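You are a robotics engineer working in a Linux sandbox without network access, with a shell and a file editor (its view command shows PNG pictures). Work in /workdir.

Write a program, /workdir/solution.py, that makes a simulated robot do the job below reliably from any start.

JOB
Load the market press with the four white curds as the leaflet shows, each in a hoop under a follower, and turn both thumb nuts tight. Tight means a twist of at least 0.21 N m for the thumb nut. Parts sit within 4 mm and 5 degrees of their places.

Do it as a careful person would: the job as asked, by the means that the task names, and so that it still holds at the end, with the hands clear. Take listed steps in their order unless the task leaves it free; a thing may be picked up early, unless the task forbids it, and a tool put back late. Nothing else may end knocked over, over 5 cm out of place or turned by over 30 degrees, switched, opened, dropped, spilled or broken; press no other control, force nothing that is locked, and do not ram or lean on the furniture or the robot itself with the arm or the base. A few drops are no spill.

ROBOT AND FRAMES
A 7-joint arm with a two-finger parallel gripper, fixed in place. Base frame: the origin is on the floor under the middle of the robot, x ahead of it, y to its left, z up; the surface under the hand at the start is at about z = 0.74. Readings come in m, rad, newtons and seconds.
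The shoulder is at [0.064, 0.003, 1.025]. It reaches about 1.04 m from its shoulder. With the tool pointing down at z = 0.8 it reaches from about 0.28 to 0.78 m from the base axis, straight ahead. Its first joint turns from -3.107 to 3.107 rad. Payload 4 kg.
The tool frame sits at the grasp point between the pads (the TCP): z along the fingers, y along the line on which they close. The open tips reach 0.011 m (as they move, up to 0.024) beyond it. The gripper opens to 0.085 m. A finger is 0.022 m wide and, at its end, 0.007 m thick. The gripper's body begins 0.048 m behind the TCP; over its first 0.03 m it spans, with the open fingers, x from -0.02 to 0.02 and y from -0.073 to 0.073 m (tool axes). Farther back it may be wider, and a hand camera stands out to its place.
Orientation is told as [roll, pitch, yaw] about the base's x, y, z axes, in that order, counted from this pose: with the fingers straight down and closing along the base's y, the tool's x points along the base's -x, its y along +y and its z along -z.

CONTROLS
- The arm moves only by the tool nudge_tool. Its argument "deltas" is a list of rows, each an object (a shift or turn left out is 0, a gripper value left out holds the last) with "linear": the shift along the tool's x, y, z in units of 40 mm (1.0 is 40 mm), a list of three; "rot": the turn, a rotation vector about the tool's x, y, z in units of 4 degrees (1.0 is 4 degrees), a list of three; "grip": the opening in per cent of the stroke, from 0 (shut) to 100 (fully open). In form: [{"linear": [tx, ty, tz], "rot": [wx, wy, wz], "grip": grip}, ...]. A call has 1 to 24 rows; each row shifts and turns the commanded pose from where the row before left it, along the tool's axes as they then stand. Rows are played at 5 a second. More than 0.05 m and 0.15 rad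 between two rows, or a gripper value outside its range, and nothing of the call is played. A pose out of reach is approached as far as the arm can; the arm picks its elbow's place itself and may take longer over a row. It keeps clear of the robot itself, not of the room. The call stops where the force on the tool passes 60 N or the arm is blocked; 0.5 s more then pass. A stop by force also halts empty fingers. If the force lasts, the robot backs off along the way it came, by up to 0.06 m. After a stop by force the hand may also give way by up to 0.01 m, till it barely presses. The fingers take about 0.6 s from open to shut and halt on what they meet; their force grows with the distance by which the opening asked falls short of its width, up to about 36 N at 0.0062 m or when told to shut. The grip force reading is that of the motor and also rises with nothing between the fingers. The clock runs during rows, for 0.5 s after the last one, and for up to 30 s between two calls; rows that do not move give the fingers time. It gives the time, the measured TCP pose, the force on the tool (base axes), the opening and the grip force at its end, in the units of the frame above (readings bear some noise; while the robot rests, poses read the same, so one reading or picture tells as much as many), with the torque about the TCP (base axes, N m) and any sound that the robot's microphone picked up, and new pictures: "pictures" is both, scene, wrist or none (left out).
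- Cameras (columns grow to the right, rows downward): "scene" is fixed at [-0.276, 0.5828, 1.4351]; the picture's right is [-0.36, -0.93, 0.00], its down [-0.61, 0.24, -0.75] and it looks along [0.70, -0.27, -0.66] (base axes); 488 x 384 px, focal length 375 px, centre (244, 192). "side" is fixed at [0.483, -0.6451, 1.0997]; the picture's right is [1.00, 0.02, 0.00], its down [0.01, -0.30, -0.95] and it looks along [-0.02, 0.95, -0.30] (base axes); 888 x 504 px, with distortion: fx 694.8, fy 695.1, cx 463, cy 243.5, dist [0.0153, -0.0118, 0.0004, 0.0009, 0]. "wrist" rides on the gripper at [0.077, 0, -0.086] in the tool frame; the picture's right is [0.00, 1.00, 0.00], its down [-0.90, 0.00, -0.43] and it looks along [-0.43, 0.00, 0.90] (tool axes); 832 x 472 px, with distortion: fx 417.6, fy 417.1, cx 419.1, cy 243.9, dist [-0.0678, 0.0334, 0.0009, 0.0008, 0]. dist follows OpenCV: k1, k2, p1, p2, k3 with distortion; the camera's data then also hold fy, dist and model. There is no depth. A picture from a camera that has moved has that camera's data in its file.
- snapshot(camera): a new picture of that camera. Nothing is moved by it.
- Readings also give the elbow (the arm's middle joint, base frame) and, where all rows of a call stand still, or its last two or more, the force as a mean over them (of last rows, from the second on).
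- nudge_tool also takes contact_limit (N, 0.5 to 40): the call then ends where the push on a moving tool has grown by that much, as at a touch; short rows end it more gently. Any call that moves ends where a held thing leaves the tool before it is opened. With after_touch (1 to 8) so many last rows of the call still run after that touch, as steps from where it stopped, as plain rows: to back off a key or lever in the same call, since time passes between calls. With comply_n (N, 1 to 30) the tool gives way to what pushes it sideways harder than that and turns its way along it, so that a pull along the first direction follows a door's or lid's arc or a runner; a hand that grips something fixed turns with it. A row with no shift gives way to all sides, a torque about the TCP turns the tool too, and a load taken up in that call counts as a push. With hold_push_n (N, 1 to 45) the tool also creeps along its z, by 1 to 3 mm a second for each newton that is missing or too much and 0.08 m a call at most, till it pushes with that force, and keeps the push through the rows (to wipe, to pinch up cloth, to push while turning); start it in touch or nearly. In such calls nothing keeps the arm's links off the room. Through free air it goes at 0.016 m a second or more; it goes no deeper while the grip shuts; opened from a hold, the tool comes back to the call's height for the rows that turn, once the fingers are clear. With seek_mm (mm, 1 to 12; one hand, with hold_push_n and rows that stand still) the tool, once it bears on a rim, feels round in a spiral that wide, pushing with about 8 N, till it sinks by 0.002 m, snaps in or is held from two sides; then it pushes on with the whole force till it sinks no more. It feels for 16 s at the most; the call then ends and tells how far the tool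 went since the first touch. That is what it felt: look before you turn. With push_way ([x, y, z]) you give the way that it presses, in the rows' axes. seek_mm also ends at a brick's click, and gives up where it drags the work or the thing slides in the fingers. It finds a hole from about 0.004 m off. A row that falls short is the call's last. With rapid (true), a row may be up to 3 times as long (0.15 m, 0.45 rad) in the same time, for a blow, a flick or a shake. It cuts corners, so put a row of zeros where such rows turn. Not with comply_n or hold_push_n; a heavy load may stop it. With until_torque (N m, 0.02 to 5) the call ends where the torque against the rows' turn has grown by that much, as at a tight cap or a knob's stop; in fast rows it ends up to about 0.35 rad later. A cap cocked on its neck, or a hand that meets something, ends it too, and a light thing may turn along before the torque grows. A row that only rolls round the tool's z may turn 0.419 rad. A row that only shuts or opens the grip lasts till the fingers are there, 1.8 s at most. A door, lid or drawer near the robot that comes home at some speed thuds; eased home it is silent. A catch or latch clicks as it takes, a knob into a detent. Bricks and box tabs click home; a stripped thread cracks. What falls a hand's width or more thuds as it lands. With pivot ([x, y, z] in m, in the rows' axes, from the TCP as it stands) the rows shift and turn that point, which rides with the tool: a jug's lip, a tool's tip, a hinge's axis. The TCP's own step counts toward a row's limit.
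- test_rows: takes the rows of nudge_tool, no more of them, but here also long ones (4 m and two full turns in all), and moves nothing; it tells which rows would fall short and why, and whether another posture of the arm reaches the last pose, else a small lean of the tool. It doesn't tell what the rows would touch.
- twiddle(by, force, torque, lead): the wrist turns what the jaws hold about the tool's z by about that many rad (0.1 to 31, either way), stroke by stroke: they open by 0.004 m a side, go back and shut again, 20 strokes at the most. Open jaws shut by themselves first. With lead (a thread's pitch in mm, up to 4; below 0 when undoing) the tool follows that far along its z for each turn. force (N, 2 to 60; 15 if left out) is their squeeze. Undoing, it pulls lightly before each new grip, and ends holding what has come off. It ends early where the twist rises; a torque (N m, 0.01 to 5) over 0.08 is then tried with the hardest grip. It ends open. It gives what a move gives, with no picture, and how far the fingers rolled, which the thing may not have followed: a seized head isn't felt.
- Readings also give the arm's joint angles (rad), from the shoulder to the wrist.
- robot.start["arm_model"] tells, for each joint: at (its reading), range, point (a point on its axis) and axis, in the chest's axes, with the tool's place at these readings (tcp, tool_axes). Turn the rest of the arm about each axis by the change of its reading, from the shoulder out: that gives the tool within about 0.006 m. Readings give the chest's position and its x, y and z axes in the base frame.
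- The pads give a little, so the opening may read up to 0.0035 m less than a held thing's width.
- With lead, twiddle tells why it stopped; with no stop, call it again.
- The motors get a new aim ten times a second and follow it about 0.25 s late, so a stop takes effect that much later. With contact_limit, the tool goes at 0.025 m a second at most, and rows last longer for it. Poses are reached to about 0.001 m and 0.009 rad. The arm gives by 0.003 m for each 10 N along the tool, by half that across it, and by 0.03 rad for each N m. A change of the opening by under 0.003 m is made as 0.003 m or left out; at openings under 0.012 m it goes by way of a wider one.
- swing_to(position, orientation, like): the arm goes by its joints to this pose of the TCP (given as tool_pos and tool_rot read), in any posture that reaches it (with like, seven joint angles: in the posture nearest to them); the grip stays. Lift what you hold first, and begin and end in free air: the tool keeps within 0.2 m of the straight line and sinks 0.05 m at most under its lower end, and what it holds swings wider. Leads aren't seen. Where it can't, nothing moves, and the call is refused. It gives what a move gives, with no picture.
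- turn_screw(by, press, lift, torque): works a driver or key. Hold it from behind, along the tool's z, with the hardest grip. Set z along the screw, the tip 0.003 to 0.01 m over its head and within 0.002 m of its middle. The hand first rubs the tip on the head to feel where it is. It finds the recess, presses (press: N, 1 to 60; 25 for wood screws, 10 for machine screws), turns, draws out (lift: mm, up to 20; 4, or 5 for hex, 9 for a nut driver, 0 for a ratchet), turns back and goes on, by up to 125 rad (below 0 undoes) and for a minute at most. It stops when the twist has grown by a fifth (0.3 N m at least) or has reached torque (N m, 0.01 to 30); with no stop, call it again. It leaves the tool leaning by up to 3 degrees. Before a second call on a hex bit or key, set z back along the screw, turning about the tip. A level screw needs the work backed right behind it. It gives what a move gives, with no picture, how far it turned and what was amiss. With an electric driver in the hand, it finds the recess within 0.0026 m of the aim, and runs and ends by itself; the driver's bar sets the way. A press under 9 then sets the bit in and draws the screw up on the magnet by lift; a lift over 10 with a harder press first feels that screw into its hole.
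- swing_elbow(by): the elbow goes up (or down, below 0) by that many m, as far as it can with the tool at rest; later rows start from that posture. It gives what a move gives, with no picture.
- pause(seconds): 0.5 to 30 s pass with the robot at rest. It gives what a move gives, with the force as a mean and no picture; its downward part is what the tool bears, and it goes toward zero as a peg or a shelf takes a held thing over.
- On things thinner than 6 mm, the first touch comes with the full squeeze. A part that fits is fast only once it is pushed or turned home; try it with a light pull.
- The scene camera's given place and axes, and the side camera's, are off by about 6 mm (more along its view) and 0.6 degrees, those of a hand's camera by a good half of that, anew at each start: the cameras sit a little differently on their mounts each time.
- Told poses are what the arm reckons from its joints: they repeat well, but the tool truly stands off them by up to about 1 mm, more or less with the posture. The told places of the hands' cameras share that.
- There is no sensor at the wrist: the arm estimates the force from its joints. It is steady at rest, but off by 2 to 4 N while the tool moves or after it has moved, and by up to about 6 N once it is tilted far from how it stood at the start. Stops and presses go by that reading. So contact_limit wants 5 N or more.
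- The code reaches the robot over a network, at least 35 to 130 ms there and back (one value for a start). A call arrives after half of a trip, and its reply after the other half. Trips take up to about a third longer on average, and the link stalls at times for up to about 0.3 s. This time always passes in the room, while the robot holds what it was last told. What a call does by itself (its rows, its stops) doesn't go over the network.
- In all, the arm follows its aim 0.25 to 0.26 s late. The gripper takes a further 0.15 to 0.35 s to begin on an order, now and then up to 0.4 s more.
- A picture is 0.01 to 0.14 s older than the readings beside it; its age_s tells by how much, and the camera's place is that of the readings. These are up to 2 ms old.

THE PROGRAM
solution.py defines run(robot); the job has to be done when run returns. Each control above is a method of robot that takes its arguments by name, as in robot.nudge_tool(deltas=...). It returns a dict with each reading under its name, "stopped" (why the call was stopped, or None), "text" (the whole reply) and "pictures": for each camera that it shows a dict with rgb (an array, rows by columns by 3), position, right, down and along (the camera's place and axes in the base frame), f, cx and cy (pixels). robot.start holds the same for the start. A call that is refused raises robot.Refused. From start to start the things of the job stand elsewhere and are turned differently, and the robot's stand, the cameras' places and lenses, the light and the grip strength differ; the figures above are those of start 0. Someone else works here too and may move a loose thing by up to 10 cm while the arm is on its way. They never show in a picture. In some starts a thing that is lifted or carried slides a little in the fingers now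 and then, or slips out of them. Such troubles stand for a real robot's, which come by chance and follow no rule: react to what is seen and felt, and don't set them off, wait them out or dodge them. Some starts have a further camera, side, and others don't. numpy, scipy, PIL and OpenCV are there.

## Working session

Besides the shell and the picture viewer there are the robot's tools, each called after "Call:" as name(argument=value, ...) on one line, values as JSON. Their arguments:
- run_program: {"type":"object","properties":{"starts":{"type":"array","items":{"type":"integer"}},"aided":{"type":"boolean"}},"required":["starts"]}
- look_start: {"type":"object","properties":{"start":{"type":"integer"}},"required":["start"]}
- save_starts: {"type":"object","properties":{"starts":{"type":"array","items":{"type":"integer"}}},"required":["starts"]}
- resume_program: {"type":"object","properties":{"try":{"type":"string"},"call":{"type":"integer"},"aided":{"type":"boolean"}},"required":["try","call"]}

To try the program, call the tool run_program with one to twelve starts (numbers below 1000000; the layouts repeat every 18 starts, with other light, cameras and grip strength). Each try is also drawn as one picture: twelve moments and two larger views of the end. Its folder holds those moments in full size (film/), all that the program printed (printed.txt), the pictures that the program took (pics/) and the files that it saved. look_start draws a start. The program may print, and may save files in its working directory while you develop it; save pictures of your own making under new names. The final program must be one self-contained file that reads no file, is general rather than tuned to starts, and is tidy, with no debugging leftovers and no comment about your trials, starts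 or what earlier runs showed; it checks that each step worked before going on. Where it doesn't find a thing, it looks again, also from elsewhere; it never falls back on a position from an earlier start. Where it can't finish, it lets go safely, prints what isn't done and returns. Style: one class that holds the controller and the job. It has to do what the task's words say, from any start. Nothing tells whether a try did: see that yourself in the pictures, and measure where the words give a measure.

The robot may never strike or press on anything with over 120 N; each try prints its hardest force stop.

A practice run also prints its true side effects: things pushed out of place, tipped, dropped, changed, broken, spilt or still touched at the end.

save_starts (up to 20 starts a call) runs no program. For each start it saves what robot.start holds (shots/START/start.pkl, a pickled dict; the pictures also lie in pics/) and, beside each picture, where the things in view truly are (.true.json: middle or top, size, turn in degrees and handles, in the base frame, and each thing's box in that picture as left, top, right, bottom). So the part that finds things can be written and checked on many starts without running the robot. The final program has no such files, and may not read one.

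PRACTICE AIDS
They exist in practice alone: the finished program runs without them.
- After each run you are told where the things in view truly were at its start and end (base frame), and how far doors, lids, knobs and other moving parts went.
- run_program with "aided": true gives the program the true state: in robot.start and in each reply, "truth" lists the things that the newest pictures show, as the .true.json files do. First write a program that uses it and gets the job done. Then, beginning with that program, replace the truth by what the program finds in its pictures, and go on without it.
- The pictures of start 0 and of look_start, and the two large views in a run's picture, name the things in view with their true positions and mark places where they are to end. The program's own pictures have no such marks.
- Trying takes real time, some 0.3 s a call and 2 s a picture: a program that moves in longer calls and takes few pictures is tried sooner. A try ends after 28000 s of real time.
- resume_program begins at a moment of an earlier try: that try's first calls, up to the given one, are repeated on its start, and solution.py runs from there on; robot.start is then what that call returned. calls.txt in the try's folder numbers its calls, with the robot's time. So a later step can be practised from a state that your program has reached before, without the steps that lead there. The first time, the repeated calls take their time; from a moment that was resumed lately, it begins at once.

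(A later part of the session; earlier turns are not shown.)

View /workdir/v/a.png

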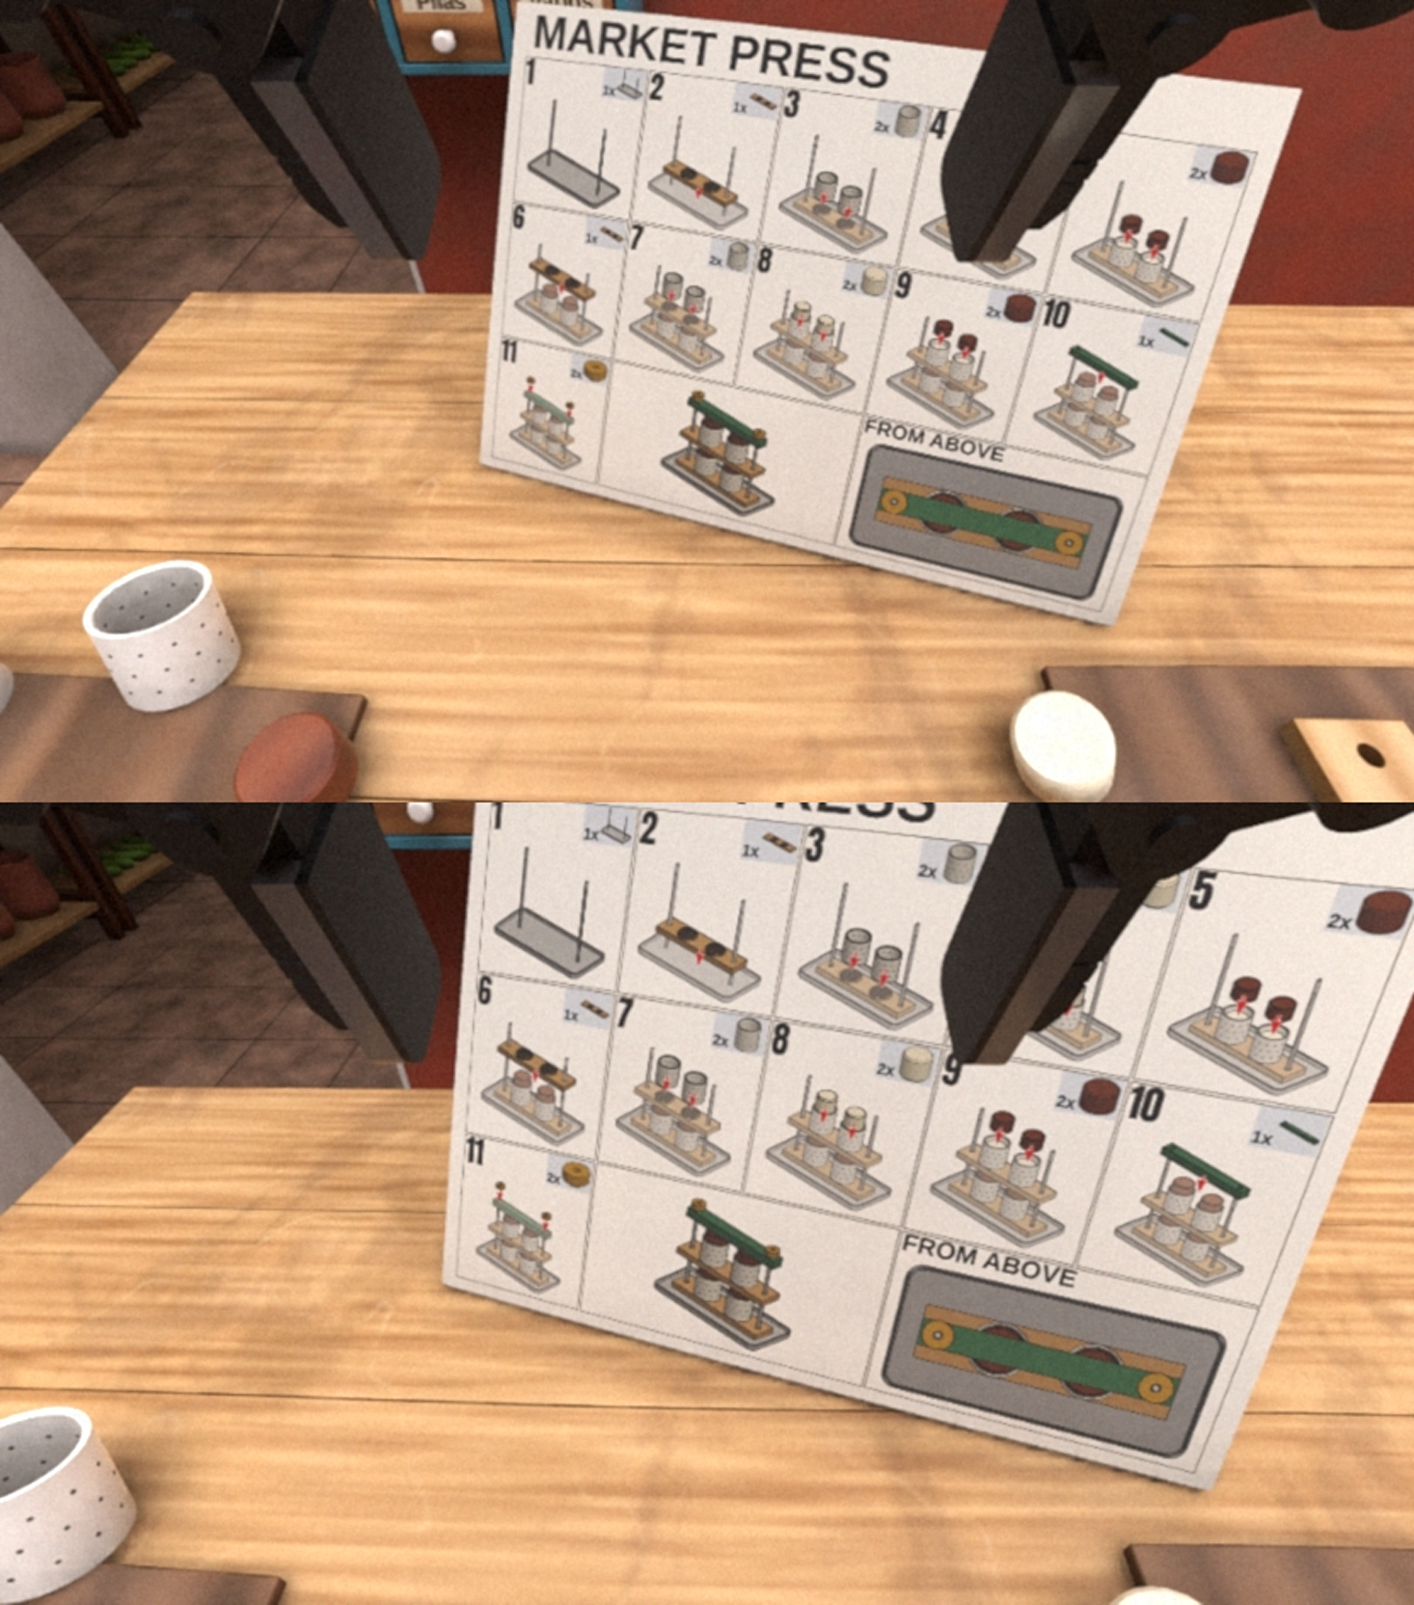

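```bash
cd /workdir; cat > base.py <<'E'
import numpy as np, cv2, pickle, time
from scipy.spatial.transform import Rotation as Rot
R0=np.diag([-1.,1,-1])
def rpy2R(r): return Rot.from_euler('xyz',r).as_matrix()@R0
def R2rpy(R): return Rot.from_matrix(R@R0).as_euler('xyz')
def rv2R(v): return cv2.Rodrigues(np.asarray(v,float))[0]
def R2rv(R): return Rot.from_matrix(R).as_rotvec()
def down(yaw,pitch=0.,roll=0.): return rpy2R([roll,pitch,yaw])
class Kin:
    def __init__(s,start):
        m=start['arm_model']; c=np.array(start['chest position']); A=np.array(start['chest axes']).T
        s.at=np.array(m['at']); s.lim=np.array(m['range'])
        s.pt=np.array(m['point'])@A.T+c; s.ax=np.array(m['axis'])@A.T; s.ax/=np.linalg.norm(s.ax,axis=1)[:,None]
        s.tcp=A@np.array(m['tcp'])+c; s.Rt=Rot.from_matrix(A@np.array(m['tool_axes']).T).as_matrix()
    def fk(s,q):
        R=np.eye(3);t=np.zeros(3);P=[];W=[]
        for i in range(7):
            P.append(R@s.pt[i]+t);W.append(R@s.ax[i])
            Ri=rv2R(s.ax[i]*(q[i]-s.at[i]))
            t=t+R@(s.pt[i]-Ri@s.pt[i]);R=R@Ri
        p=R@s.tcp+t;P=np.array(P);W=np.array(W)
        return p,R@s.Rt,np.vstack([np.cross(W,p-P).T,W.T]),P
    def ik(s,p,R):
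        az=np.arctan2(p[1]-s.pt[0][1],p[0]-s.pt[0][0])
        yaw=np.arctan2(-R[0,1],R[1,1])
        q=np.array([az,0.6,0,1.4,0,1.1,(np.pi/2+az-yaw+np.pi)%(2*np.pi)-np.pi])
        free=[0,1,3,4,5,6]
        for it in range(40):
            p1,R1,J,_=s.fk(q)
            e=np.r_[p-p1,0.3*R2rv(R@R1.T)]
            if np.abs(e).max()<2e-4: break
            J=J[:,free]*np.array([1,1,1,.3,.3,.3])[:,None]
            d=np.linalg.solve(J.T@J+1e-4*np.eye(6),J.T@e)
            q[free]+=d*min(1,0.4/np.abs(d).max())
            q[3]=max(q[3],0.05)
        q[6]=(q[6]+np.pi)%(2*np.pi)-np.pi
        return q,np.abs(e).max()
class Arm:
    def __init__(s,robot):
        s.r=robot; s.take(robot.start); s.kin=Kin(robot.start) if 'arm_model' in robot.start else None
        s.log=open('log.txt','w'); s.pics=[]
    def say(s,*a): print(*a,file=s.log,flush=True)
    def take(s,rep):
        s.rep=rep; s.p=np.array(rep['tool_pos']); s.R=rpy2R(rep['tool_rot']); s.q=np.array(rep['joint angles'])
        return rep
    def rows(s,p0,R0_,p1,R1,step=0.045,turn=0.14):
        rv=R2rv(R0_.T@R1)
        n=max(1,int(np.ceil(max(np.linalg.norm(p1-p0)/step,np.linalg.norm(rv)/turn))))
        out=[];R=R0_
        for i in range(n):
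            out.append({'linear':(R.T@(p1-p0)/n/0.04).tolist(),'rot':(np.degrees(rv)/n/4).tolist()})
            R=R@rv2R(rv/n)
        return out
    def tell(s,w,p,R):
        s.say(w,np.round(p,4),'err',np.round((s.p-p)*1000,1),np.round(R2rv(s.R@R.T)*1000,1),s.rep['stopped'],s.rep['ft_force'],s.rep['ft_torque'],'gap',s.rep['finger_gap'],s.rep['grasp_force'],'t',s.rep['time_s'],'q',s.q)
    def go(s,p,R=None,step=0.045,grip=None,**k):
        R=s.R if R is None else R; p=np.array(p,float)
        rows=s.rows(s.p,s.R,p,R,step)
        if grip is not None: rows[0]['grip']=grip
        while rows:
            s.take(s.r.nudge_tool(deltas=rows[:24],**k)); rows=rows[24:]
            if s.rep['stopped']: break
        s.tell('go',p,R)
        return s.rep
    def swing(s,p,R):
        p=np.array(p,float); q,e=s.kin.ik(p,R)
        try:
            s.take(s.r.swing_to(position=p.tolist(),orientation=R2rpy(R).tolist(),like=q.tolist()))
        except s.r.Refused as ex: s.say('REFUSED',ex)
        s.tell('swing',p,R); s.say('   wanted',np.round(q,3),round(e,4))
    def grip(s,w):
        s.take(s.r.nudge_tool(deltas=[{'grip':float(w/0.085*100)}])); s.tell('grip %.4f'%w,s.p,s.R)
    def snap(s,cam='wrist',tag=''):
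        r=s.r.snapshot(camera=cam); pic=r['pictures'][cam]
        d=dict(pic); d.update(cam=cam,p=s.p,R=s.R,gap=s.rep['finger_gap'],q=s.q,tag=tag,truth=r.get('truth'))
        pickle.dump(d,open('pic_%03d.pkl'%len(s.pics),'wb')); s.say('pic',len(s.pics),cam,tag); s.pics.append(1)
        return d
E
python3 -c "
from base import *
for k in [0,9]:
  st=pickle.load(open(f'shots/{k}/start.pkl','rb')); K=Kin(st)
  print(K.fk(np.array(st['joint angles']))[:2], st['tool_pos'])
st=pickle.load(open(f'shots/0/start.pkl','rb')); K=Kin(st)
print(K.fk(np.array([2.95, -0.747, 1.492, 1.347, 0.764, 1.794, 2.609]))[0])
for z in [0.77,0.87,0.97,1.07]:
  for r in [0.26,0.3,0.4,0.6,0.7,0.75,0.78,0.8]:
    q,e=K.ik(np.array([r,0,z]),down(0)); print(z,r,np.round(q,2),round(e,4))
"
cat base.py > solution.py; cat >> solution.py <<'E'
def run(robot):
    a=Arm(robot)
    a.swing([0.46,0.0,1.1],down(0))
    a.go([0.47,-0.2,0.93],down(0)); a.snap('side')
    a.go([0.47,-0.2,0.93],down(np.pi/2)); a.snap('side')
    a.go([0.47,-0.25,0.88],down(0)); a.snap('side'); a.snap('wrist')
    a.grip(0.046); a.snap('wrist')
    a.go([0.47,-0.25,0.88],down(np.pi/2)); a.snap('side')
    a.grip(0.0); a.snap('side'); a.snap('wrist')
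    a.grip(0.085)
    a.go([0.46,0.0,1.1],down(0.8))
    for yaw in [0,0.9,1.8,2.7,3.6]:
        a.go([0.432,0.246,1.03],down(yaw,0.0)); a.snap()
    a.go([0.432,0.246,1.03],down(1.5))
    for yaw in [0.3,1.9,3.5]:
        a.go([0.12,0.5,1.03],down(yaw,0.0))
        a.go([0.11,0.52,0.85],down(yaw,0.0)); a.snap()
        a.go([0.12,0.5,1.03],down(yaw,0.0))
    a.go([0.12,0.5,1.03],down(1.5))
    a.go([0.62,0.05,1.03],down(0.8)); a.snap()
    for yaw in [-0.8,0.8,2.35]:
        a.go([0.684,0.037,0.85],down(yaw)); a.snap()
E
```

```text
(array([ 0.45990593, -0.0161844 ,  1.04513877]), array([[-9.99991326e-01,  4.06935065e-03,  8.87582263e-04],
       [ 4.07253026e-03,  9.99985190e-01,  3.61042272e-03],
       [-8.72877042e-04,  3.61400610e-03, -9.99993088e-01]])) [0.4599, -0.0164, 1.0453]
(array([ 0.52786399, -0.12967835,  1.02233051]), array([[-9.99999587e-01, -3.00906209e-04,  8.57856169e-04],
       [-3.00760283e-04,  9.99999940e-01,  1.70228533e-04],
       [-8.57907341e-04,  1.69970454e-04, -9.99999618e-01]])) [0.5276, -0.1298, 1.022]
[0.41932993 0.25052518 1.10010028]
0.77 0.26 [-0.01  0.5   0.    2.65 -0.02 -0.01 -3.12] 0.0
0.77 0.3 [-0.01  0.51  0.    2.52 -0.    0.11 -3.13] 0.0
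0.77 0.4 [-0.    0.59  0.    2.21 -0.    0.35 -3.14] 0.0001
0.77 0.6 [-0.    0.85  0.    1.5  -0.    0.79 -3.14] 0.0
0.77 0.7 [-0.    1.05  0.    1.03 -0.    1.06 -3.14] 0.0
0.77 0.75 [-0.    1.2   0.    0.69  0.    1.25 -3.14] 0.0
0.77 0.78 [-0.    1.33  0.    0.38  0.    1.43 -3.14] 0.0001
0.77 0.8 [-0.    1.55  0.    0.05  0.    1.72 -3.14] 0.0597
0.87 0.26 [-0.01  0.07  0.    2.5  -0.    0.57 -3.13] 0.0
0.87 0.3 [-0.01  0.15  0.    2.4  -0.    0.59 -3.14] 0.0
0.87 0.4 [-0.    0.34  0.    2.11 -0.    0.69 -3.14] 0.0
0.87 0.6 [-0.    0.71  0.    1.42 -0.    1.02 -3.14] 0.0
0.87 0.7 [-0.    0.94  0.    0.93  0.    1.27 -3.14] 0.0
0.87 0.75 [-0.    1.11  0.    0.56  0.    1.47 -3.14] 0.0
0.87 0.78 [-0.    1.36  0.    0.05  0.    1.78 -3.14] 0.0139
0.87 0.8 [-0.    1.56  0.    0.05  0.    8.42 -3.14] 0.1595
0.97 0.26 [-0.01 -0.17  0.    2.27  0.    1.04 -3.13] 0.0002
0.97 0.3 [-0.01 -0.07  0.    2.19  0.    1.02 -3.14] 0.0001
0.97 0.4 [-0.    0.17  0.    1.94  0.    1.04 -3.14] 0.0
0.97 0.6 [-0.    0.6   0.    1.26  0.    1.28 -3.14] 0.0
0.97 0.7 [-0.    0.89  0.    0.72  0.    1.53 -3.14] 0.0001
0.97 0.75 [-0.    1.2   0.    0.05  0.    1.91 -3.14] 0.0059
0.97 0.78 [-0.    1.72  0.    0.05 -0.    9.06 -3.14] 0.3458
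0.97 0.8 [-0.    2.07  0.    0.05 -0.    9.56 -3.14] 0.5778
1.07 0.26 [-0.01 -0.27  0.    2.    0.    1.41 -3.13] 0.0001
1.07 0.3 [-0.01 -0.16  0.    1.93  0.    1.38 -3.14] 0.0001
1.07 0.4 [-0.    0.08  0.    1.7   0.    1.36 -3.14] 0.0
1.07 0.6 [-0.    0.57  0.    1.01  0.    1.57 -3.14] 0.0
1.07 0.7 [-0.    0.98  0.    0.2   0.    1.96 -3.14] 0.0001
1.07 0.75 [-0.    1.94  0.    0.05  0.    9.66 -3.14] 0.5691
1.07 0.78 [-0.    2.    0.    0.05  0.01  9.68 -3.13] 0.5894
1.07 0.8 [-0.    2.    0.    0.05  0.01  9.64 -3.13] 0.5795
```

Call:
run_program(starts=[0])

```text
start 0: the program ran to its end; ended at 90 s after 49 calls; force stops 0; side effects: none; picture: runs/003_start0/film.png
truly, at the start (base frame, m): press stand middle [0.432, 0.246, 0.85], turned 142.0 degrees; drain plank middle [0.684, 0.037, 0.76], turned 45.0 degrees; cheese hoop middle [0.245, 0.637, 0.777], turned -50.0 degrees; white curd middle [0.546, -0.007, 0.769], turned -132.0 degrees; wooden follower middle [0.37, 0.47, 0.765], turned 17.0 degrees; cheese hoop middle [0.169, 0.567, 0.777], turned -47.0 degrees; white curd middle [0.52, 0.055, 0.769], turned 143.0 degrees; wooden follower middle [0.289, 0.439, 0.765], turned -47.0 degrees; drain plank middle [0.745, -0.024, 0.76], turned 45.0 degrees; cheese hoop middle [0.347, 0.583, 0.774], turned 95.0 degrees; white curd middle [0.628, 0.097, 0.769], turned -101.0 degrees; wooden follower middle [0.242, 0.369, 0.765], turned -133.0 degrees; cheese hoop middle [0.214, 0.501, 0.777], turned -121.0 degrees; white curd middle [0.645, 0.217, 0.765], turned -20.0 degrees; wooden follower middle [0.166, 0.444, 0.765], turned -47.0 degrees; pressing bar middle [0.113, 0.395, 0.76], turned -47.0 degrees
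truly, at the end (base frame, m): press stand middle [0.432, 0.246, 0.85], turned 142.0 degrees; drain plank middle [0.684, 0.037, 0.76], turned 45.0 degrees; cheese hoop middle [0.245, 0.637, 0.777], turned -50.0 degrees; white curd middle [0.546, -0.007, 0.769], turned -132.0 degrees; wooden follower middle [0.37, 0.47, 0.765], turned 17.0 degrees; cheese hoop middle [0.169, 0.567, 0.777], turned -47.0 degrees; white curd middle [0.52, 0.055, 0.769], turned 143.0 degrees; wooden follower middle [0.289, 0.439, 0.765], turned -47.0 degrees; drain plank middle [0.745, -0.024, 0.76], turned 45.0 degrees; cheese hoop middle [0.347, 0.583, 0.774], turned 95.0 degrees; white curd middle [0.628, 0.097, 0.769], turned -101.0 degrees; wooden follower middle [0.242, 0.369, 0.765], turned -133.0 degrees; cheese hoop middle [0.214, 0.501, 0.777], turned -121.0 degrees; white curd middle [0.645, 0.217, 0.765], turned -20.0 degrees; wooden follower middle [0.166, 0.444, 0.765], turned -47.0 degrees; pressing bar middle [0.113, 0.395, 0.76], turned -47.0 degrees
```

```bash
cd /workdir; cut -c1-250 runs/003_start0/log.txt; ls runs/003_start0
```

```text
swing [0.46 0.   1.1 ] err [-0.3  0.2 -0.3] [-3. -2.  6.] None [-0.4, 1.8, -0.1] [-0.19, -0.16, 0.03] gap 0.0853 0.2 t 16.4 q [ 0.307  0.208  0.394  1.463 -0.077  1.485 -3.051]
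   wanted [-3.000e-03  2.080e-01  0.000e+00  1.449e+00  0.000e+00  1.485e+00
 -3.138e+00] 0.0
go [ 0.47 -0.2   0.93] err [-1.2  0.9  0.4] [ 5. -0. -2.] None [0.1, 2.0, 0.3] [-0.15, 0.06, -0.06] gap 0.0853 0.1 t 18.9 q [-0.164  0.475  0.433  1.667 -0.229  1.052 -2.475]
pic 0 side 
go [ 0.47 -0.2   0.93] err [-0.3  0.3 -0.3] [-2.   4.  -5.8] None [-1.5, 0.2, -0.2] [0.14, -0.1, -0.08] gap 0.0853 0.1 t 22.0 q [-0.401  0.461  0.077  1.655 -0.037  1.031 -1.086]
pic 1 side 
go [ 0.47 -0.25  0.88] err [ 0.6 -0.4  0.2] [0. 0. 0.] None [0.4, 1.0, 1.4] [-0.07, 0.04, 0.0] gap 0.0853 0.1 t 25.0 q [-0.265  0.599  0.442  1.649 -0.297  0.962 -2.332]
pic 2 side 
pic 3 wrist 
grip 0.0460 [ 0.4703 -0.2508  0.88  ] err [0. 0. 0.] [0. 0. 0.] None [-0.1, -0.5, 0.5] [0.11, -0.03, -0.02] gap 0.0459 0.1 t 27.1 q [-0.267  0.599  0.442  1.649 -0.295  0.962 -2.328]
pic 4 wrist 
go [ 0.47 -0.25  0.88] err [ 0.  -0.4  0.7] [ 4.  -2.   3.2] None [-0.3, -0.5, 1.3] [0.17, -0.06, -0.1] gap 0.0464 0.0 t 30.2 q [-0.543  0.572  0.017  1.639 -0.017  0.929 -1.   ]
pic 5 side 
grip 0.0000 [ 0.4704 -0.2498  0.8805] err [0. 0. 0.] [0. 0. 0.] None [-1.2, 0.5, 0.8] [0.01, -0.18, -0.08] gap 0.0 29.1 t 31.6 q [-0.539  0.572  0.017  1.639 -0.014  0.929 -1.002]
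pic 6 side 
pic 7 wrist 
grip 0.0850 [ 0.4704 -0.2498  0.8805] err [0. 0. 0.] [0. 0. 0.] None [-1.3, 0.4, 0.5] [0.02, -0.21, -0.09] gap 0.0853 0.1 t 33.4 q [-0.539  0.572  0.017  1.639 -0.014  0.929 -1.002]
go [0.46 0.   1.1 ] err [0. 0. 0.] [-3.5 -3.6 -6. ] None [0.7, 1.5, 1.1] [-0.15, 0.06, -0.13] gap 0.0853 0.1 t 35.7 q [ 0.073  0.202  0.094  1.456 -0.014  1.48  -2.328]
go [0.432 0.246 1.03 ] err [-0.3 -0.8  0.7] [-0.  4.  7.] None [0.2, 0.8, 0.4] [0.01, 0.03, -0.02] gap 0.0853 0.0 t 39.0 q [ 1.393  0.686  1.489  1.515 -0.682  1.566 -3.054]
pic 8 wrist 
go [0.432 0.246 1.03 ] err [-0.8  1.4 -0.9] [ 2.3 -1.9 -4. ] None [-1.4, 0.2, -1.5] [0.09, -0.15, -0.06] gap 0.0853 0.1 t 41.8 q [ 1.356  0.572  1.293  1.518 -0.553  1.464 -2.295]
pic 9 wrist 
go [0.432 0.246 1.03 ] err [ 0.  -0.2 -0.1] [0.8 5.3 0. ] None [-1.3, 2.2, -0.3] [-0.27, -0.16, -0.03] gap 0.0853 0.2 t 43.9 q [ 1.239  0.468  1.026  1.508 -0.405  1.398 -1.531]
pic 10 wrist 
go [0.432 0.246 1.03 ] err [ 0.3  0.2 -0.5] [-1.3 -2.7  2. ] None [-0.9, 0.9, 0.5] [-0.05, -0.18, -0.09] gap 0.0853 0.0 t 46.0 q [ 1.121  0.407  0.798  1.508 -0.291  1.349 -0.74 ]
pic 11 wrist 
go [0.432 0.246 1.03 ] err [ 0.4 -0.6  0.9] [-1.8 -3.1 -4.8] None [-1.1, 0.4, 0.1] [-0.07, -0.16, -0.02] gap 0.0853 0.0 t 48.1 q [ 1.007  0.374  0.616  1.503 -0.215  1.332  0.08 ]
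pic 12 wrist 
go [0.432 0.246 1.03 ] err [ 0.8 -0.3 -0.4] [ 2.  -0.1  1. ] None [-0.1, 0.8, 1.5] [-0.03, -0.01, -0.06] gap 0.0853 0.1 t 51.7 q [ 1.283  0.497  1.115  1.515 -0.452  1.41  -1.784]
go [0.12 0.5  1.03] err [ 44.2 -38.   -0.7] [  4.6   1.9 175. ] None [-2.0, -0.2, 0.3] [0.11, -0.22, 0.03] gap 0.0853 0.0 t 54.9 q [ 2.025  1.131  2.033  1.424 -1.155  2.051 -3.06 ]
go [0.11 0.52 0.85] err [ 49.3 -54.4 160.8] [ 11.9  -2.8 166. ] None [-1.0, 0.2, 0.3] [0.09, -0.25, 0.0] gap 0.0853 0.1 t 56.4 q [ 2.035  1.18   2.049  1.468 -1.196  2.047 -3.056]
pic 13 wrist 
go [0.12 0.5  1.03] err [ 38.5 -34.  -18.8] [ 11.9  -2.8 166. ] None [-0.5, 0.9, -0.2] [0.01, -0.18, -0.01] gap 0.0853 0.0 t 57.3 q [ 2.037  1.18   2.049  1.466 -1.196  2.047 -3.058]
go [0.12 0.5  1.03] err [ 0.   0.3 -0.2] [-2.9  2.2  2. ] None [0.1, 0.8, -0.5] [0.03, 0.0, -0.15] gap 0.0853 0.0 t 60.0 q [ 2.122  0.869  1.567  1.302 -0.887  1.744 -2.002]
go [0.11 0.52 0.85] err [ 1.4  0.2 -0.1] [ 2.5 -1.2 -1. ] None [-0.7, 0.2, 1.5] [0.03, -0.09, -0.04] gap 0.0853 0.0 t 61.8 q [ 2.133  1.115  1.417  1.545 -1.108  1.443 -1.897]
pic 14 wrist 
go [0.12 0.5  1.03] err [-1.3  1.3 -0.9] [ 2.5 -1.2 -1. ] None [0.3, -0.2, 1.3] [0.1, 0.18, 0.0] gap 0.0853 0.1 t 64.2 q [ 2.131  0.873  1.573  1.307 -0.892  1.738 -2.005]
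go [0.12 0.5  1.03] err [ 0.  -0.9  0.3] [-5.5  3.3 -0.8] None [0.7, 1.0, 0.6] [0.04, 0.07, 0.13] gap 0.0853 0.1 t 67.1 q [ 2.066  0.691  1.222  1.299 -0.642  1.574 -0.578]
go [0.11 0.52 0.85] err [-0.1  0.9  1.4] [ 2.6 -1.2 -0.8] None [0.6, 1.7, 0.4] [-0.17, 0.16, -0.08] gap 0.0853 0.0 t 69.5 q [ 2.047  0.918  1.082  1.538 -0.848  1.208 -0.457]
pic 15 wrist 
go [0.12 0.5  1.03] err [ 0.6 -0.8 -0.8] [ 1.9  0.7 -0.8] None [-0.6, 1.0, -1.2] [0.12, -0.1, 0.02] gap 0.0853 0.0 t 71.9 q [ 2.068  0.682  1.208  1.311 -0.63   1.553 -0.581]
go [0.12 0.5  1.03] err [0.2 0.5 0.2] [-0.2 -3.  -1. ] None [0.1, 1.0, 0.7] [-0.04, 0.1, 0.03] gap 0.0853 0.1 t 75.5 q [ 2.129  0.918  1.649  1.304 -0.944  1.791 -2.368]
go [0.62 0.05 1.03] err [-0.6  0.6  1.5] [ 1.4  4.3 -2. ] None [-0.5, 0.4, 0.5] [0.11, -0.11, -0.04] gap 0.0853 0.1 t 79.8 q [ 0.602  0.89   1.384  1.04  -0.892  1.77  -1.902]
pic 16 wrist 
go [0.684 0.037 0.85 ] err [-11.6   1.5  33.3] [ -2.2   0.4 304. ] None [-0.7, 1.3, 0.5] [-0.14, -0.14, 0.04] gap 0.0853 0.2 t 82.9 q [ 0.553  1.344  1.766  1.093 -1.45   1.845 -3.06 ]
pic 17 wrist 
go [0.684 0.037 0.85 ] err [0.8 0.  0.9] [-1.4  1.4  0. ] None [-0.7, 0.2, 1.4] [0.03, -0.1, -0.04] gap 0.0853 0.1 t 85.6 q [ 0.538  1.33   1.613  1.068 -1.375  1.721 -1.791]
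pic 18 wrist 
go [0.684 0.037 0.85 ] err [-0.5 -0.6  0.2] [ 6.3 -3.6 -1. ] None [-0.3, 1.0, 0.8] [0.05, 0.01, 0.05] gap 0.0853 0.1 t 89.4 q [ 0.538  1.288  1.531  1.084 -1.309  1.667 -0.239]
pic 19 wrist 
calls.txt
film
film.png
log.txt
pic_000.pkl
pic_001.pkl
pic_002.pkl
pic_003.pkl
pic_004.pkl
pic_005.pkl
pic_006.pkl
pic_007.pkl
pic_008.pkl
pic_009.pkl
pic_010.pkl
pic_011.pkl
pic_012.pkl
pic_013.pkl
pic_014.pkl
pic_015.pkl
pic_016.pkl
pic_017.pkl
pic_018.pkl
pic_019.pkl
pics
printed.txt
solution.py
```

```bash
cd /workdir; cat > vis.py <<'E'
import numpy as np, cv2, pickle
def load(run,n): return pickle.load(open(f'runs/{run}/pic_{n:03d}.pkl','rb'))
def bgr(d): return np.ascontiguousarray(d['rgb'][:,:,::-1])
def proj(d,X):
    X=np.atleast_2d(X); Rc=np.array([d['right'],d['down'],d['along']]); K=np.array([[d['f'],0,d['cx']],[0,d.get('fy',d['f']),d['cy']],[0,0,1]])
    Y=(X-d['position'])@Rc.T
    return cv2.projectPoints(Y.astype(float),np.zeros(3),np.zeros(3),K,np.array(d.get('dist',np.zeros(5)),float))[0][:,0]
def grid(ims,cols):
    h=max(i.shape[0] for i in ims); w=max(i.shape[1] for i in ims)
    ims=[np.pad(i,((0,h-i.shape[0]),(0,w-i.shape[1]),(0,0))) for i in ims]
    while len(ims)%cols: ims.append(np.zeros_like(ims[0]))
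    return np.vstack([np.hstack(ims[r:r+cols]) for r in range(0,len(ims),cols)])
E
python3 -c "
from vis import *
ims=[]
for n in [2,5,6]:
    d=load('003_start0',n); im=bgr(d)
    for x in np.arange(-0.12,0.121,0.02):
        for z in np.arange(-0.02,0.25,0.02):
            u=proj(d,d['p']+[x,0,z])[0]
            cv2.circle(im,(int(round(u[0])),int(round(u[1]))),1 if abs(x)>1e-6 and abs(z)>1e-6 else 2,(0,255,0),-1)
    ims.append(cv2.resize(im[:480,220:700],None,fx=1.3,fy=1.3))
cv2.imwrite('v/a.png',grid(ims,3))
"
```

```text
(no output)
```

View /workdir/v/a.png

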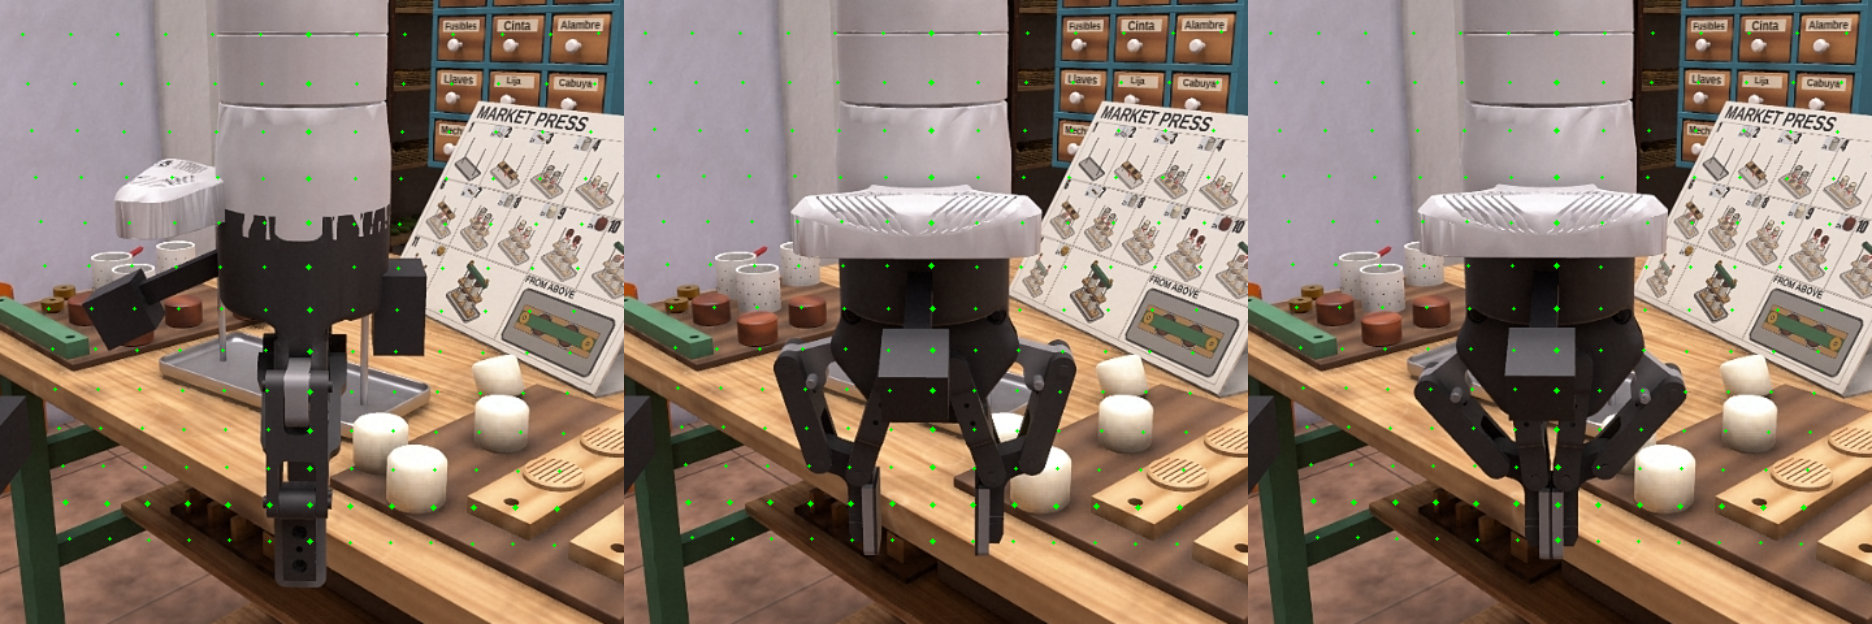

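```bash
cd /workdir; python3 -c "
from vis import *
ims=[bgr(load('003_start0',n)) for n in [4,9,11,14,15,18]]
cv2.imwrite('v/a.png',grid(ims,2))
"
```

```text
(no output)
```

View /workdir/v/a.png

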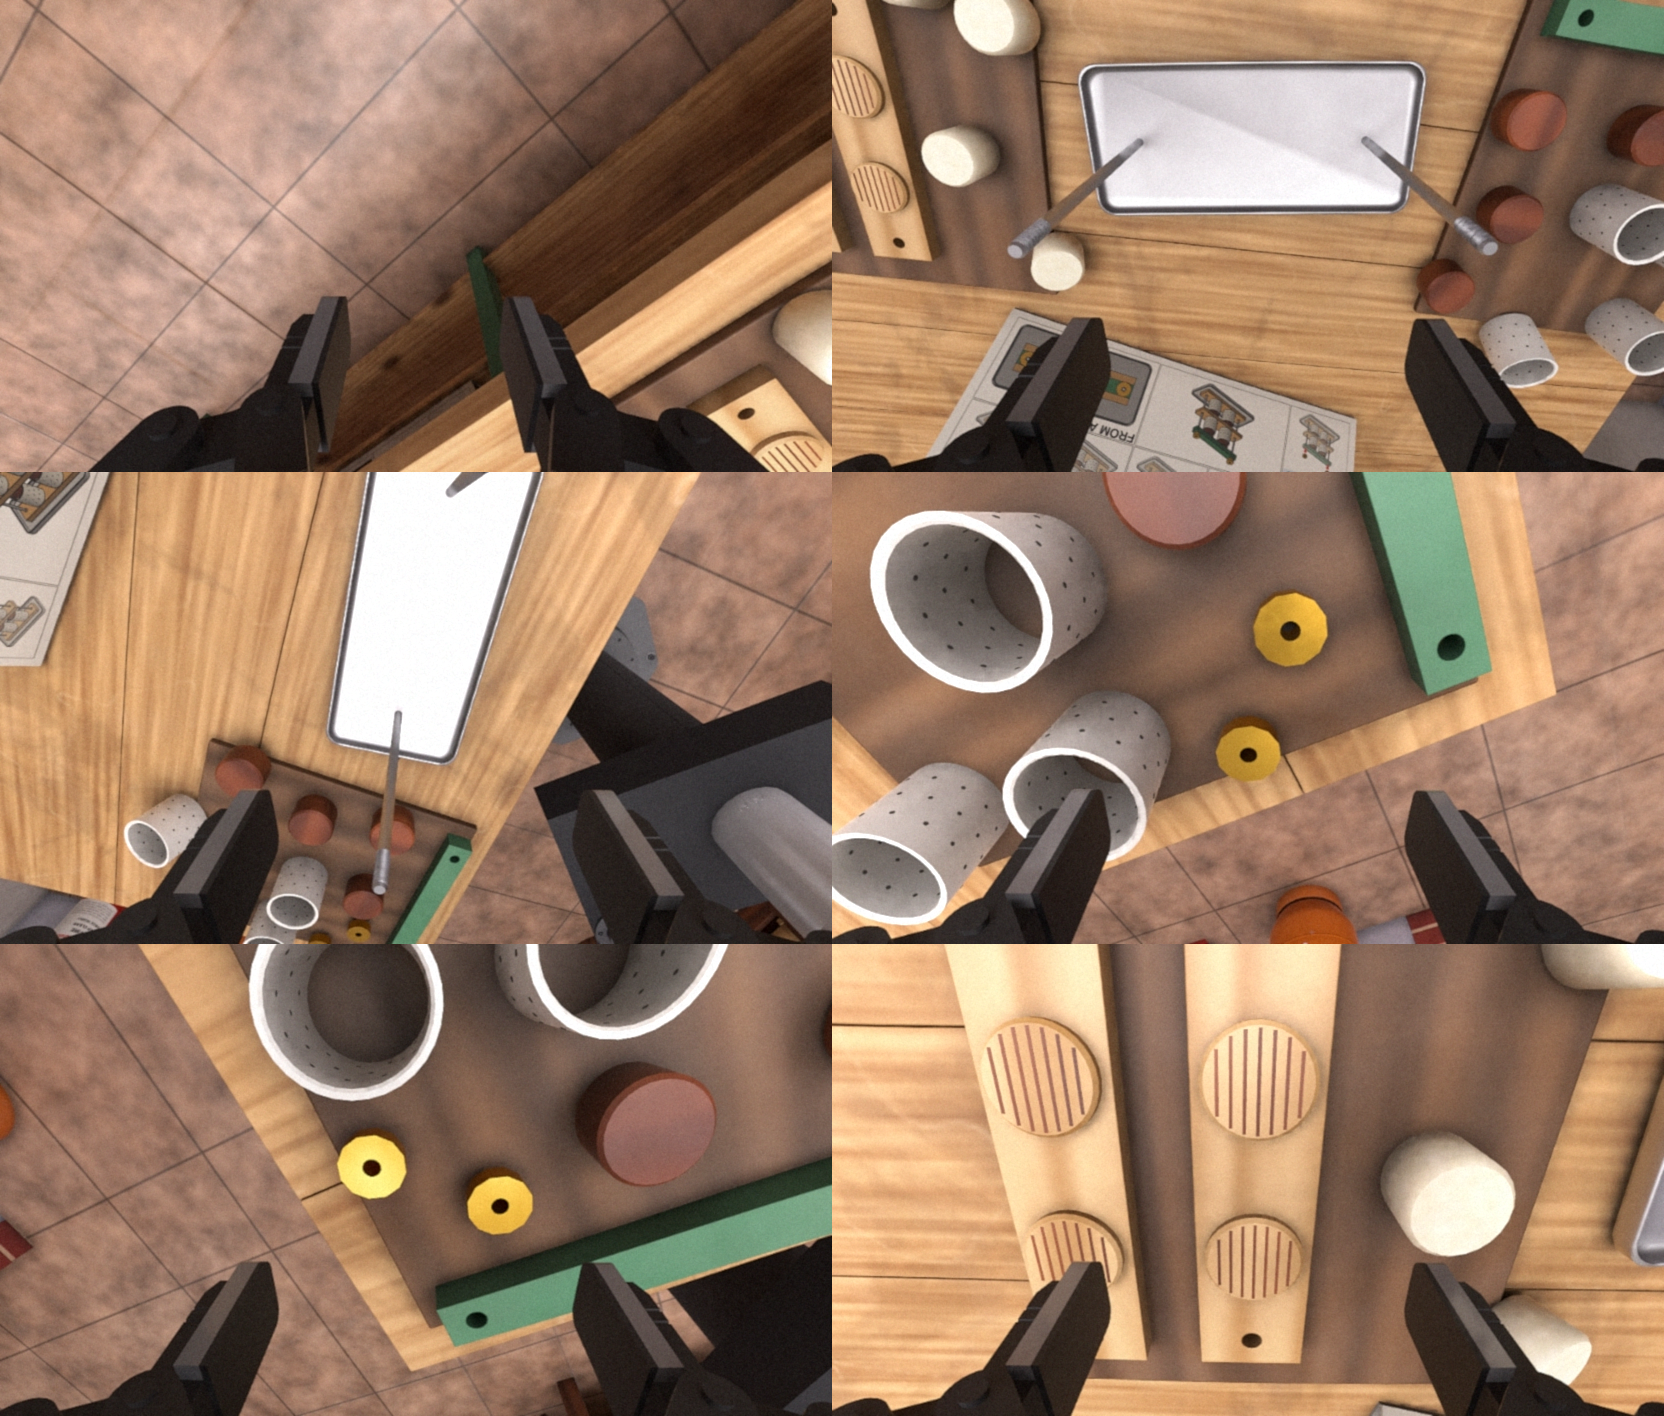

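```bash
cd /workdir; cat > cal0.py <<'E'
from vis import *
from base import *
from scipy.optimize import least_squares
import sys,itertools
def Kd(d): return np.array([[d['f'],0,d['cx']],[0,d.get('fy',d['f']),d['cy']],[0,0,1]]),np.array(d.get('dist',np.zeros(5)),float)
def calib(D,verbose=True,withf=False):
    sift=cv2.SIFT_create(2500,contrastThreshold=0.015)
    F=[]
    for d in D:
        g=cv2.cvtColor(d['rgb'],cv2.COLOR_RGB2GRAY)
        m=(cv2.erode(cv2.GaussianBlur(g,(0,0),2),np.ones((9,9)))>35).astype(np.uint8)
        k,de=sift.detectAndCompute(g,m)
        uv=cv2.undistortPointsIter(np.float64([x.pt for x in k])[:,None],*Kd(d),None,None,(3,20,1e-9))[:,0]
        F.append((np.c_[uv,np.ones(len(uv))],de))
    C=[np.array([d['right'],d['down'],d['along']]).T for d in D]; P=[np.array(d['position']) for d in D]
    I=[];J=[];A=[];B=[]
    for i,j in itertools.combinations(range(len(D)),2):
        mm=cv2.BFMatcher().knnMatch(F[i][1],F[j][1],k=2)
        mm=[a for a,b in mm if a.distance<0.8*b.distance]
        for a in mm: I.append(i);J.append(j);A.append(F[i][0][a.queryIdx]);B.append(F[j][0][a.trainIdx])
    I,J,A,B=map(np.array,(I,J,A,B)); C=np.array(C);P=np.array(P)
    def res(x,full=False):
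        dR=rv2R(x[3:6]); Cc=C@dR; Pp=P+C@x[:3]
        f=np.array([1+x[6],1+x[6],1]) if withf else 1
        a=np.einsum('nij,nj->ni',Cc[I],A*f); b=np.einsum('nij,nj->ni',Cc[J],B*f); t=Pp[J]-Pp[I]
        n=np.cross(a,b); e=(n*t).sum(1)
        den=np.sqrt((np.cross(t,a)**2).sum(1)+(np.cross(t,b)**2).sum(1))
        if full:
            s=(np.cross(t,b)*n).sum(1)/(n*n).sum(1); return e/den*417,Pp[I]+a*s[:,None]
        return e/den*417
    x=np.zeros(7)
    r,X=res(x,True); ok=(np.abs(r)<15)&(X[:,2]>-0.1)&(X[:,2]<1.0)
    I,J,A,B=I[ok],J[ok],A[ok],B[ok]
    for sc in [4,1.5,0.5]:
        o=least_squares(lambda x:np.r_[res(x),x[:3]/0.02,x[3:]/0.03],x,loss='cauchy',f_scale=sc,x_scale=0.001); x=o.x
    r,X=res(x,True); ok=np.abs(r)<1
    if verbose:
        print(len(r),ok.sum(),np.median(np.abs(r)),np.round(x*1000,2),np.round(np.sqrt(np.diag(np.linalg.inv(o.jac.T@o.jac)))*0.4*1000,2))
        print('z hist',np.histogram(X[ok,2],np.arange(0.73,0.76,0.002))[0])
        for i,j in itertools.combinations(range(len(D)),2):
            m=(I==i)&(J==j)&(np.abs(r)<2)
            if m.sum()>15: print((i,j),m.sum(),round(np.median(r[m]),2),round(r[m].std(),2),end=' | ')
        print()
    return x
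if __name__=='__main__':
    for ids in [range(8,13),range(8,20),range(13,20)]:
        D=[load('003_start0',n) for n in ids]
        calib(D); calib(D,withf=True)
    for d in D: 
        C=np.array([d['right'],d['down'],d['along']]).T
        print(np.round(d['R'].T@(d['position']-d['p']),4),np.round(R2rv(d['R'].T@C),4))
E
time python3 cal0.py
```

```text
1499 1034 0.45532790856068983 [ -2.16 -16.6   17.83  -4.33   1.21 -11.78   0.  ] [ 1.26  5.73  8.82  0.31  6.61 13.85 12.  ]
z hist [ 5  5  8 11  4  1  7  3  2  4  2  6  1  1  6]
(0, 1) 218 0.01 0.6 | (0, 2) 178 -0.01 0.45 | (0, 3) 75 0.05 0.73 | (0, 4) 48 -0.12 0.76 | (1, 2) 215 -0.05 0.63 | (1, 3) 85 0.05 0.77 | (1, 4) 44 0.07 0.97 | (2, 3) 170 0.14 0.74 | (2, 4) 67 0.07 0.93 | (3, 4) 145 -0.06 0.76 | 
1499 1036 0.4638765078311842 [ -2.62 -15.94  10.35  -6.43   3.08 -15.17 -10.02] [ 1.5   5.9   9.21  0.68  7.62 15.91  2.92]
z hist [ 5  3  5  9  6 12  1  3  6  2  3  2  3  6  2]
(0, 1) 218 -0.02 0.59 | (0, 2) 178 -0.02 0.45 | (0, 3) 75 0.02 0.73 | (0, 4) 48 -0.13 0.77 | (1, 2) 215 -0.06 0.63 | (1, 3) 85 0.02 0.77 | (1, 4) 45 0.15 0.99 | (2, 3) 170 0.08 0.73 | (2, 4) 66 0.1 0.9 | (3, 4) 145 -0.04 0.76 | 
2979 2018 0.5066661271350054 [-1.52 -1.62  4.6  -4.97 -1.53 -6.1   0.  ] [ 0.06  1.87  3.92  0.19  0.14  0.13 12.  ]
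z hist [ 20  36  54 155 386 358 158  71  45  45  27  21  18  12  17]
(0, 1) 217 -0.03 0.59 | (0, 2) 179 0.07 0.48 | (0, 3) 75 0.14 0.74 | (0, 4) 50 0.04 0.84 | (0, 5) 42 -0.34 0.39 | (0, 8) 129 0.09 0.4 | (0, 9) 20 -0.1 0.72 | (1, 2) 215 -0.06 0.64 | (1, 3) 84 0.01 0.76 | (1, 4) 45 0.04 1.01 | (1, 5) 38 -0.41 0.55 | (1, 8) 108 0.17 0.41 | (1, 9) 47 0.43 0.53 | (2, 3) 170 0.2 0.73 | (2, 4) 67 0.28 0.93 | (2, 5) 56 -0.17 0.58 | (2, 6) 22 0.45 0.68 | (2, 8) 79 -0.04 0.55 | (3, 4) 144 -0.01 0.74 | (3, 5) 49 -0.04 0.75 | (3, 6) 29 -0.11 0.55 | (3, 8) 63 0.02 0.64 | (4, 5) 21 0.24 0.84 | (5, 6) 22 -0.53 0.73 | (6, 7) 35 -0.01 0.62 | (8, 9) 76 -0.1 0.68 | (8, 10) 94 -0.21 0.67 | (8, 11) 18 -0.21 0.76 | (9, 10) 35 -0.28 0.57 | (9, 11) 18 -0.15 0.53 | (10, 11) 24 -0.74 0.75 | 
2979 2027 0.5016667870229657 [-1.54 -2.06  6.27 -4.73 -1.51 -6.04  1.62] [0.06 1.93 4.09 0.21 0.14 0.14 0.62]
z hist [ 28  45  98 285 428 227  91  49  52  29  23  21  10  22  11]
(0, 1) 217 -0.03 0.59 | (0, 2) 179 0.06 0.48 | (0, 3) 75 0.14 0.74 | (0, 4) 50 0.04 0.84 | (0, 5) 42 -0.32 0.39 | (0, 8) 129 0.1 0.4 | (0, 9) 20 -0.08 0.69 | (1, 2) 215 -0.07 0.64 | (1, 3) 83 -0.01 0.73 | (1, 4) 45 0.05 1.01 | (1, 5) 38 -0.39 0.55 | (1, 8) 108 0.18 0.41 | (1, 9) 47 0.35 0.53 | (2, 3) 170 0.21 0.73 | (2, 4) 67 0.28 0.93 | (2, 5) 56 -0.16 0.58 | (2, 6) 22 0.31 0.68 | (2, 8) 79 -0.04 0.56 | (3, 4) 144 -0.0 0.74 | (3, 5) 49 -0.03 0.75 | (3, 6) 29 -0.08 0.58 | (3, 8) 63 0.0 0.64 | (4, 5) 21 0.27 0.84 | (5, 6) 21 -0.45 0.67 | (6, 7) 35 0.01 0.62 | (8, 9) 75 -0.07 0.64 | (8, 10) 94 -0.26 0.66 | (8, 11) 16 -0.26 0.55 | (9, 10) 35 -0.32 0.56 | (9, 11) 18 -0.19 0.54 | (10, 11) 24 -0.69 0.77 | 
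473 291 0.5783302138181181 [-1.82 -4.49 11.51 -4.14 -1.21 -5.74  0.  ] [ 0.09  3.8   8.07  0.42  0.37  0.6  12.  ]
z hist [22 59 32 18  3  9  1  3  2  1  1  1  8 14 11]
(0, 1) 21 -0.34 0.69 | (1, 2) 32 -0.04 0.42 | (3, 4) 75 0.04 0.65 | (3, 5) 93 -0.19 0.62 | (3, 6) 18 -0.06 0.81 | (4, 5) 35 0.01 0.56 | (4, 6) 18 0.14 0.6 | (5, 6) 23 -0.26 0.57 | 
473 287 0.6027876520406754 [-1.8  -3.89 10.02 -3.86 -1.29 -5.52 -2.67] [0.09 3.81 8.1  0.44 0.36 0.58 1.32]
z hist [ 8 33 56 29 10  4  7  0  3  2  0  1  2 10 15]
(0, 1) 21 -0.47 0.69 | (1, 2) 33 0.02 0.54 | (3, 4) 75 0.06 0.65 | (3, 5) 93 -0.16 0.62 | (3, 6) 19 -0.06 0.87 | (4, 5) 35 0.04 0.56 | (4, 6) 18 0.14 0.6 | (5, 6) 24 -0.34 0.65 | 
[ 0.0766 -0.0008 -0.0873] [-0.3495 -0.3487  1.5436]
[ 0.0777 -0.0001 -0.087 ] [-0.3489 -0.3496  1.5441]
[ 0.0771  0.0011 -0.0868] [-0.3489 -0.3489  1.5437]
[ 0.0775 -0.0012 -0.0873] [-0.3486 -0.3516  1.5444]
[ 0.0761 -0.0001 -0.0872] [-0.3494 -0.3495  1.5436]
[ 0.0767 -0.0006 -0.0869] [-0.3496 -0.3496  1.5419]
[ 0.0776  0.0001 -0.0873] [-0.3489 -0.3489  1.5434]
real	0m17.746s
user	0m30.752s
sys	0m0.927s
```

```bash
cd /workdir; sed -i 's/(np.pi\/2+az-yaw+np.pi)%(2\*np.pi)-np.pi/(yaw-az)%(2*np.pi)-np.pi/' base.py
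cat >> base.py <<'E'
    def brief(s,w):
        s.say(w,np.round(s.p*1000,1),s.rep['tool_rot'],s.rep['ft_force'],s.rep['ft_torque'],s.rep['finger_gap'],s.rep['grasp_force'],s.rep['time_s'],s.rep['stopped'])
def polar(az,r,z,psi,tilt=0.):
    p=np.array([0.06+r*np.cos(az),r*np.sin(az),z])
    return p,rv2R(np.array([np.sin(az),-np.cos(az),0])*tilt)@down(az+psi)
E
cat base.py > solution.py; cat >> solution.py <<'E'
def run(robot):
    a=Arm(robot)
    a.swing(*polar(0.0,0.48,1.15,np.pi,0.3))
    a.snap()
    for az in [0.6,1.2]:
        a.go(*polar(az,0.48,1.15,np.pi,0.3)); a.brief('arrive')
        for k in range(3):
            a.take(robot.pause(seconds=0.5)); a.brief('pause')
        a.snap()
    a.go(*polar(0.6,0.45,1.05,np.pi,0.))
    for k in range(3):
        a.take(robot.nudge_tool(deltas=[{}])); a.brief('zero')
    for k in range(4):
        a.take(robot.nudge_tool(deltas=[{'linear':[0.3/40,0,0]}])); a.brief('x+.3')
    for k in range(3):
        a.take(robot.nudge_tool(deltas=[{'linear':[0,0,20/40]},{}])); a.brief('z+20')
        a.take(robot.nudge_tool(deltas=[{'linear':[0,0,-20/40]},{}])); a.brief('z-20')
    for k in range(3):
        a.take(robot.nudge_tool(deltas=[{'rot':[0.002/0.07,0,0]}])); a.brief('rx+2')
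    c=np.array([0.432,0.246,0.80])
    for psi,pitch in [(0.9,0),(2.0,0),(3.14,0),(3.14,-0.45),(3.14,0.3),(4.3,0),(5.4,0)]:
        R=down(0.6+psi,pitch)
        a.go(c-R[:,2]*0.24+[0,0,0.01],R); a.take(robot.pause(seconds=0.5)); a.brief('p'); a.snap()
    a.go([0.432,0.246,1.05],down(3.6))
    for xy in [(0.684,0.037),(0.54,0.03)]:
      for psi in [1.2,3.14,5.0]:
        a.go([*xy,0.86],down(psi)); a.take(robot.pause(seconds=0.5)); a.snap()
    a.go([0.54,0.03,1.05],down(3.6))
    a.go([0.11,0.5,1.05],down(4.6))
    for xy in [(0.11,0.5),(0.27,0.43)]:
      for psi in [1.2,3.14,5.0]:
        a.go([*xy,0.86],down(psi+1.3)); a.take(robot.pause(seconds=0.5)); a.snap()
E
```

```text
(no output)
```

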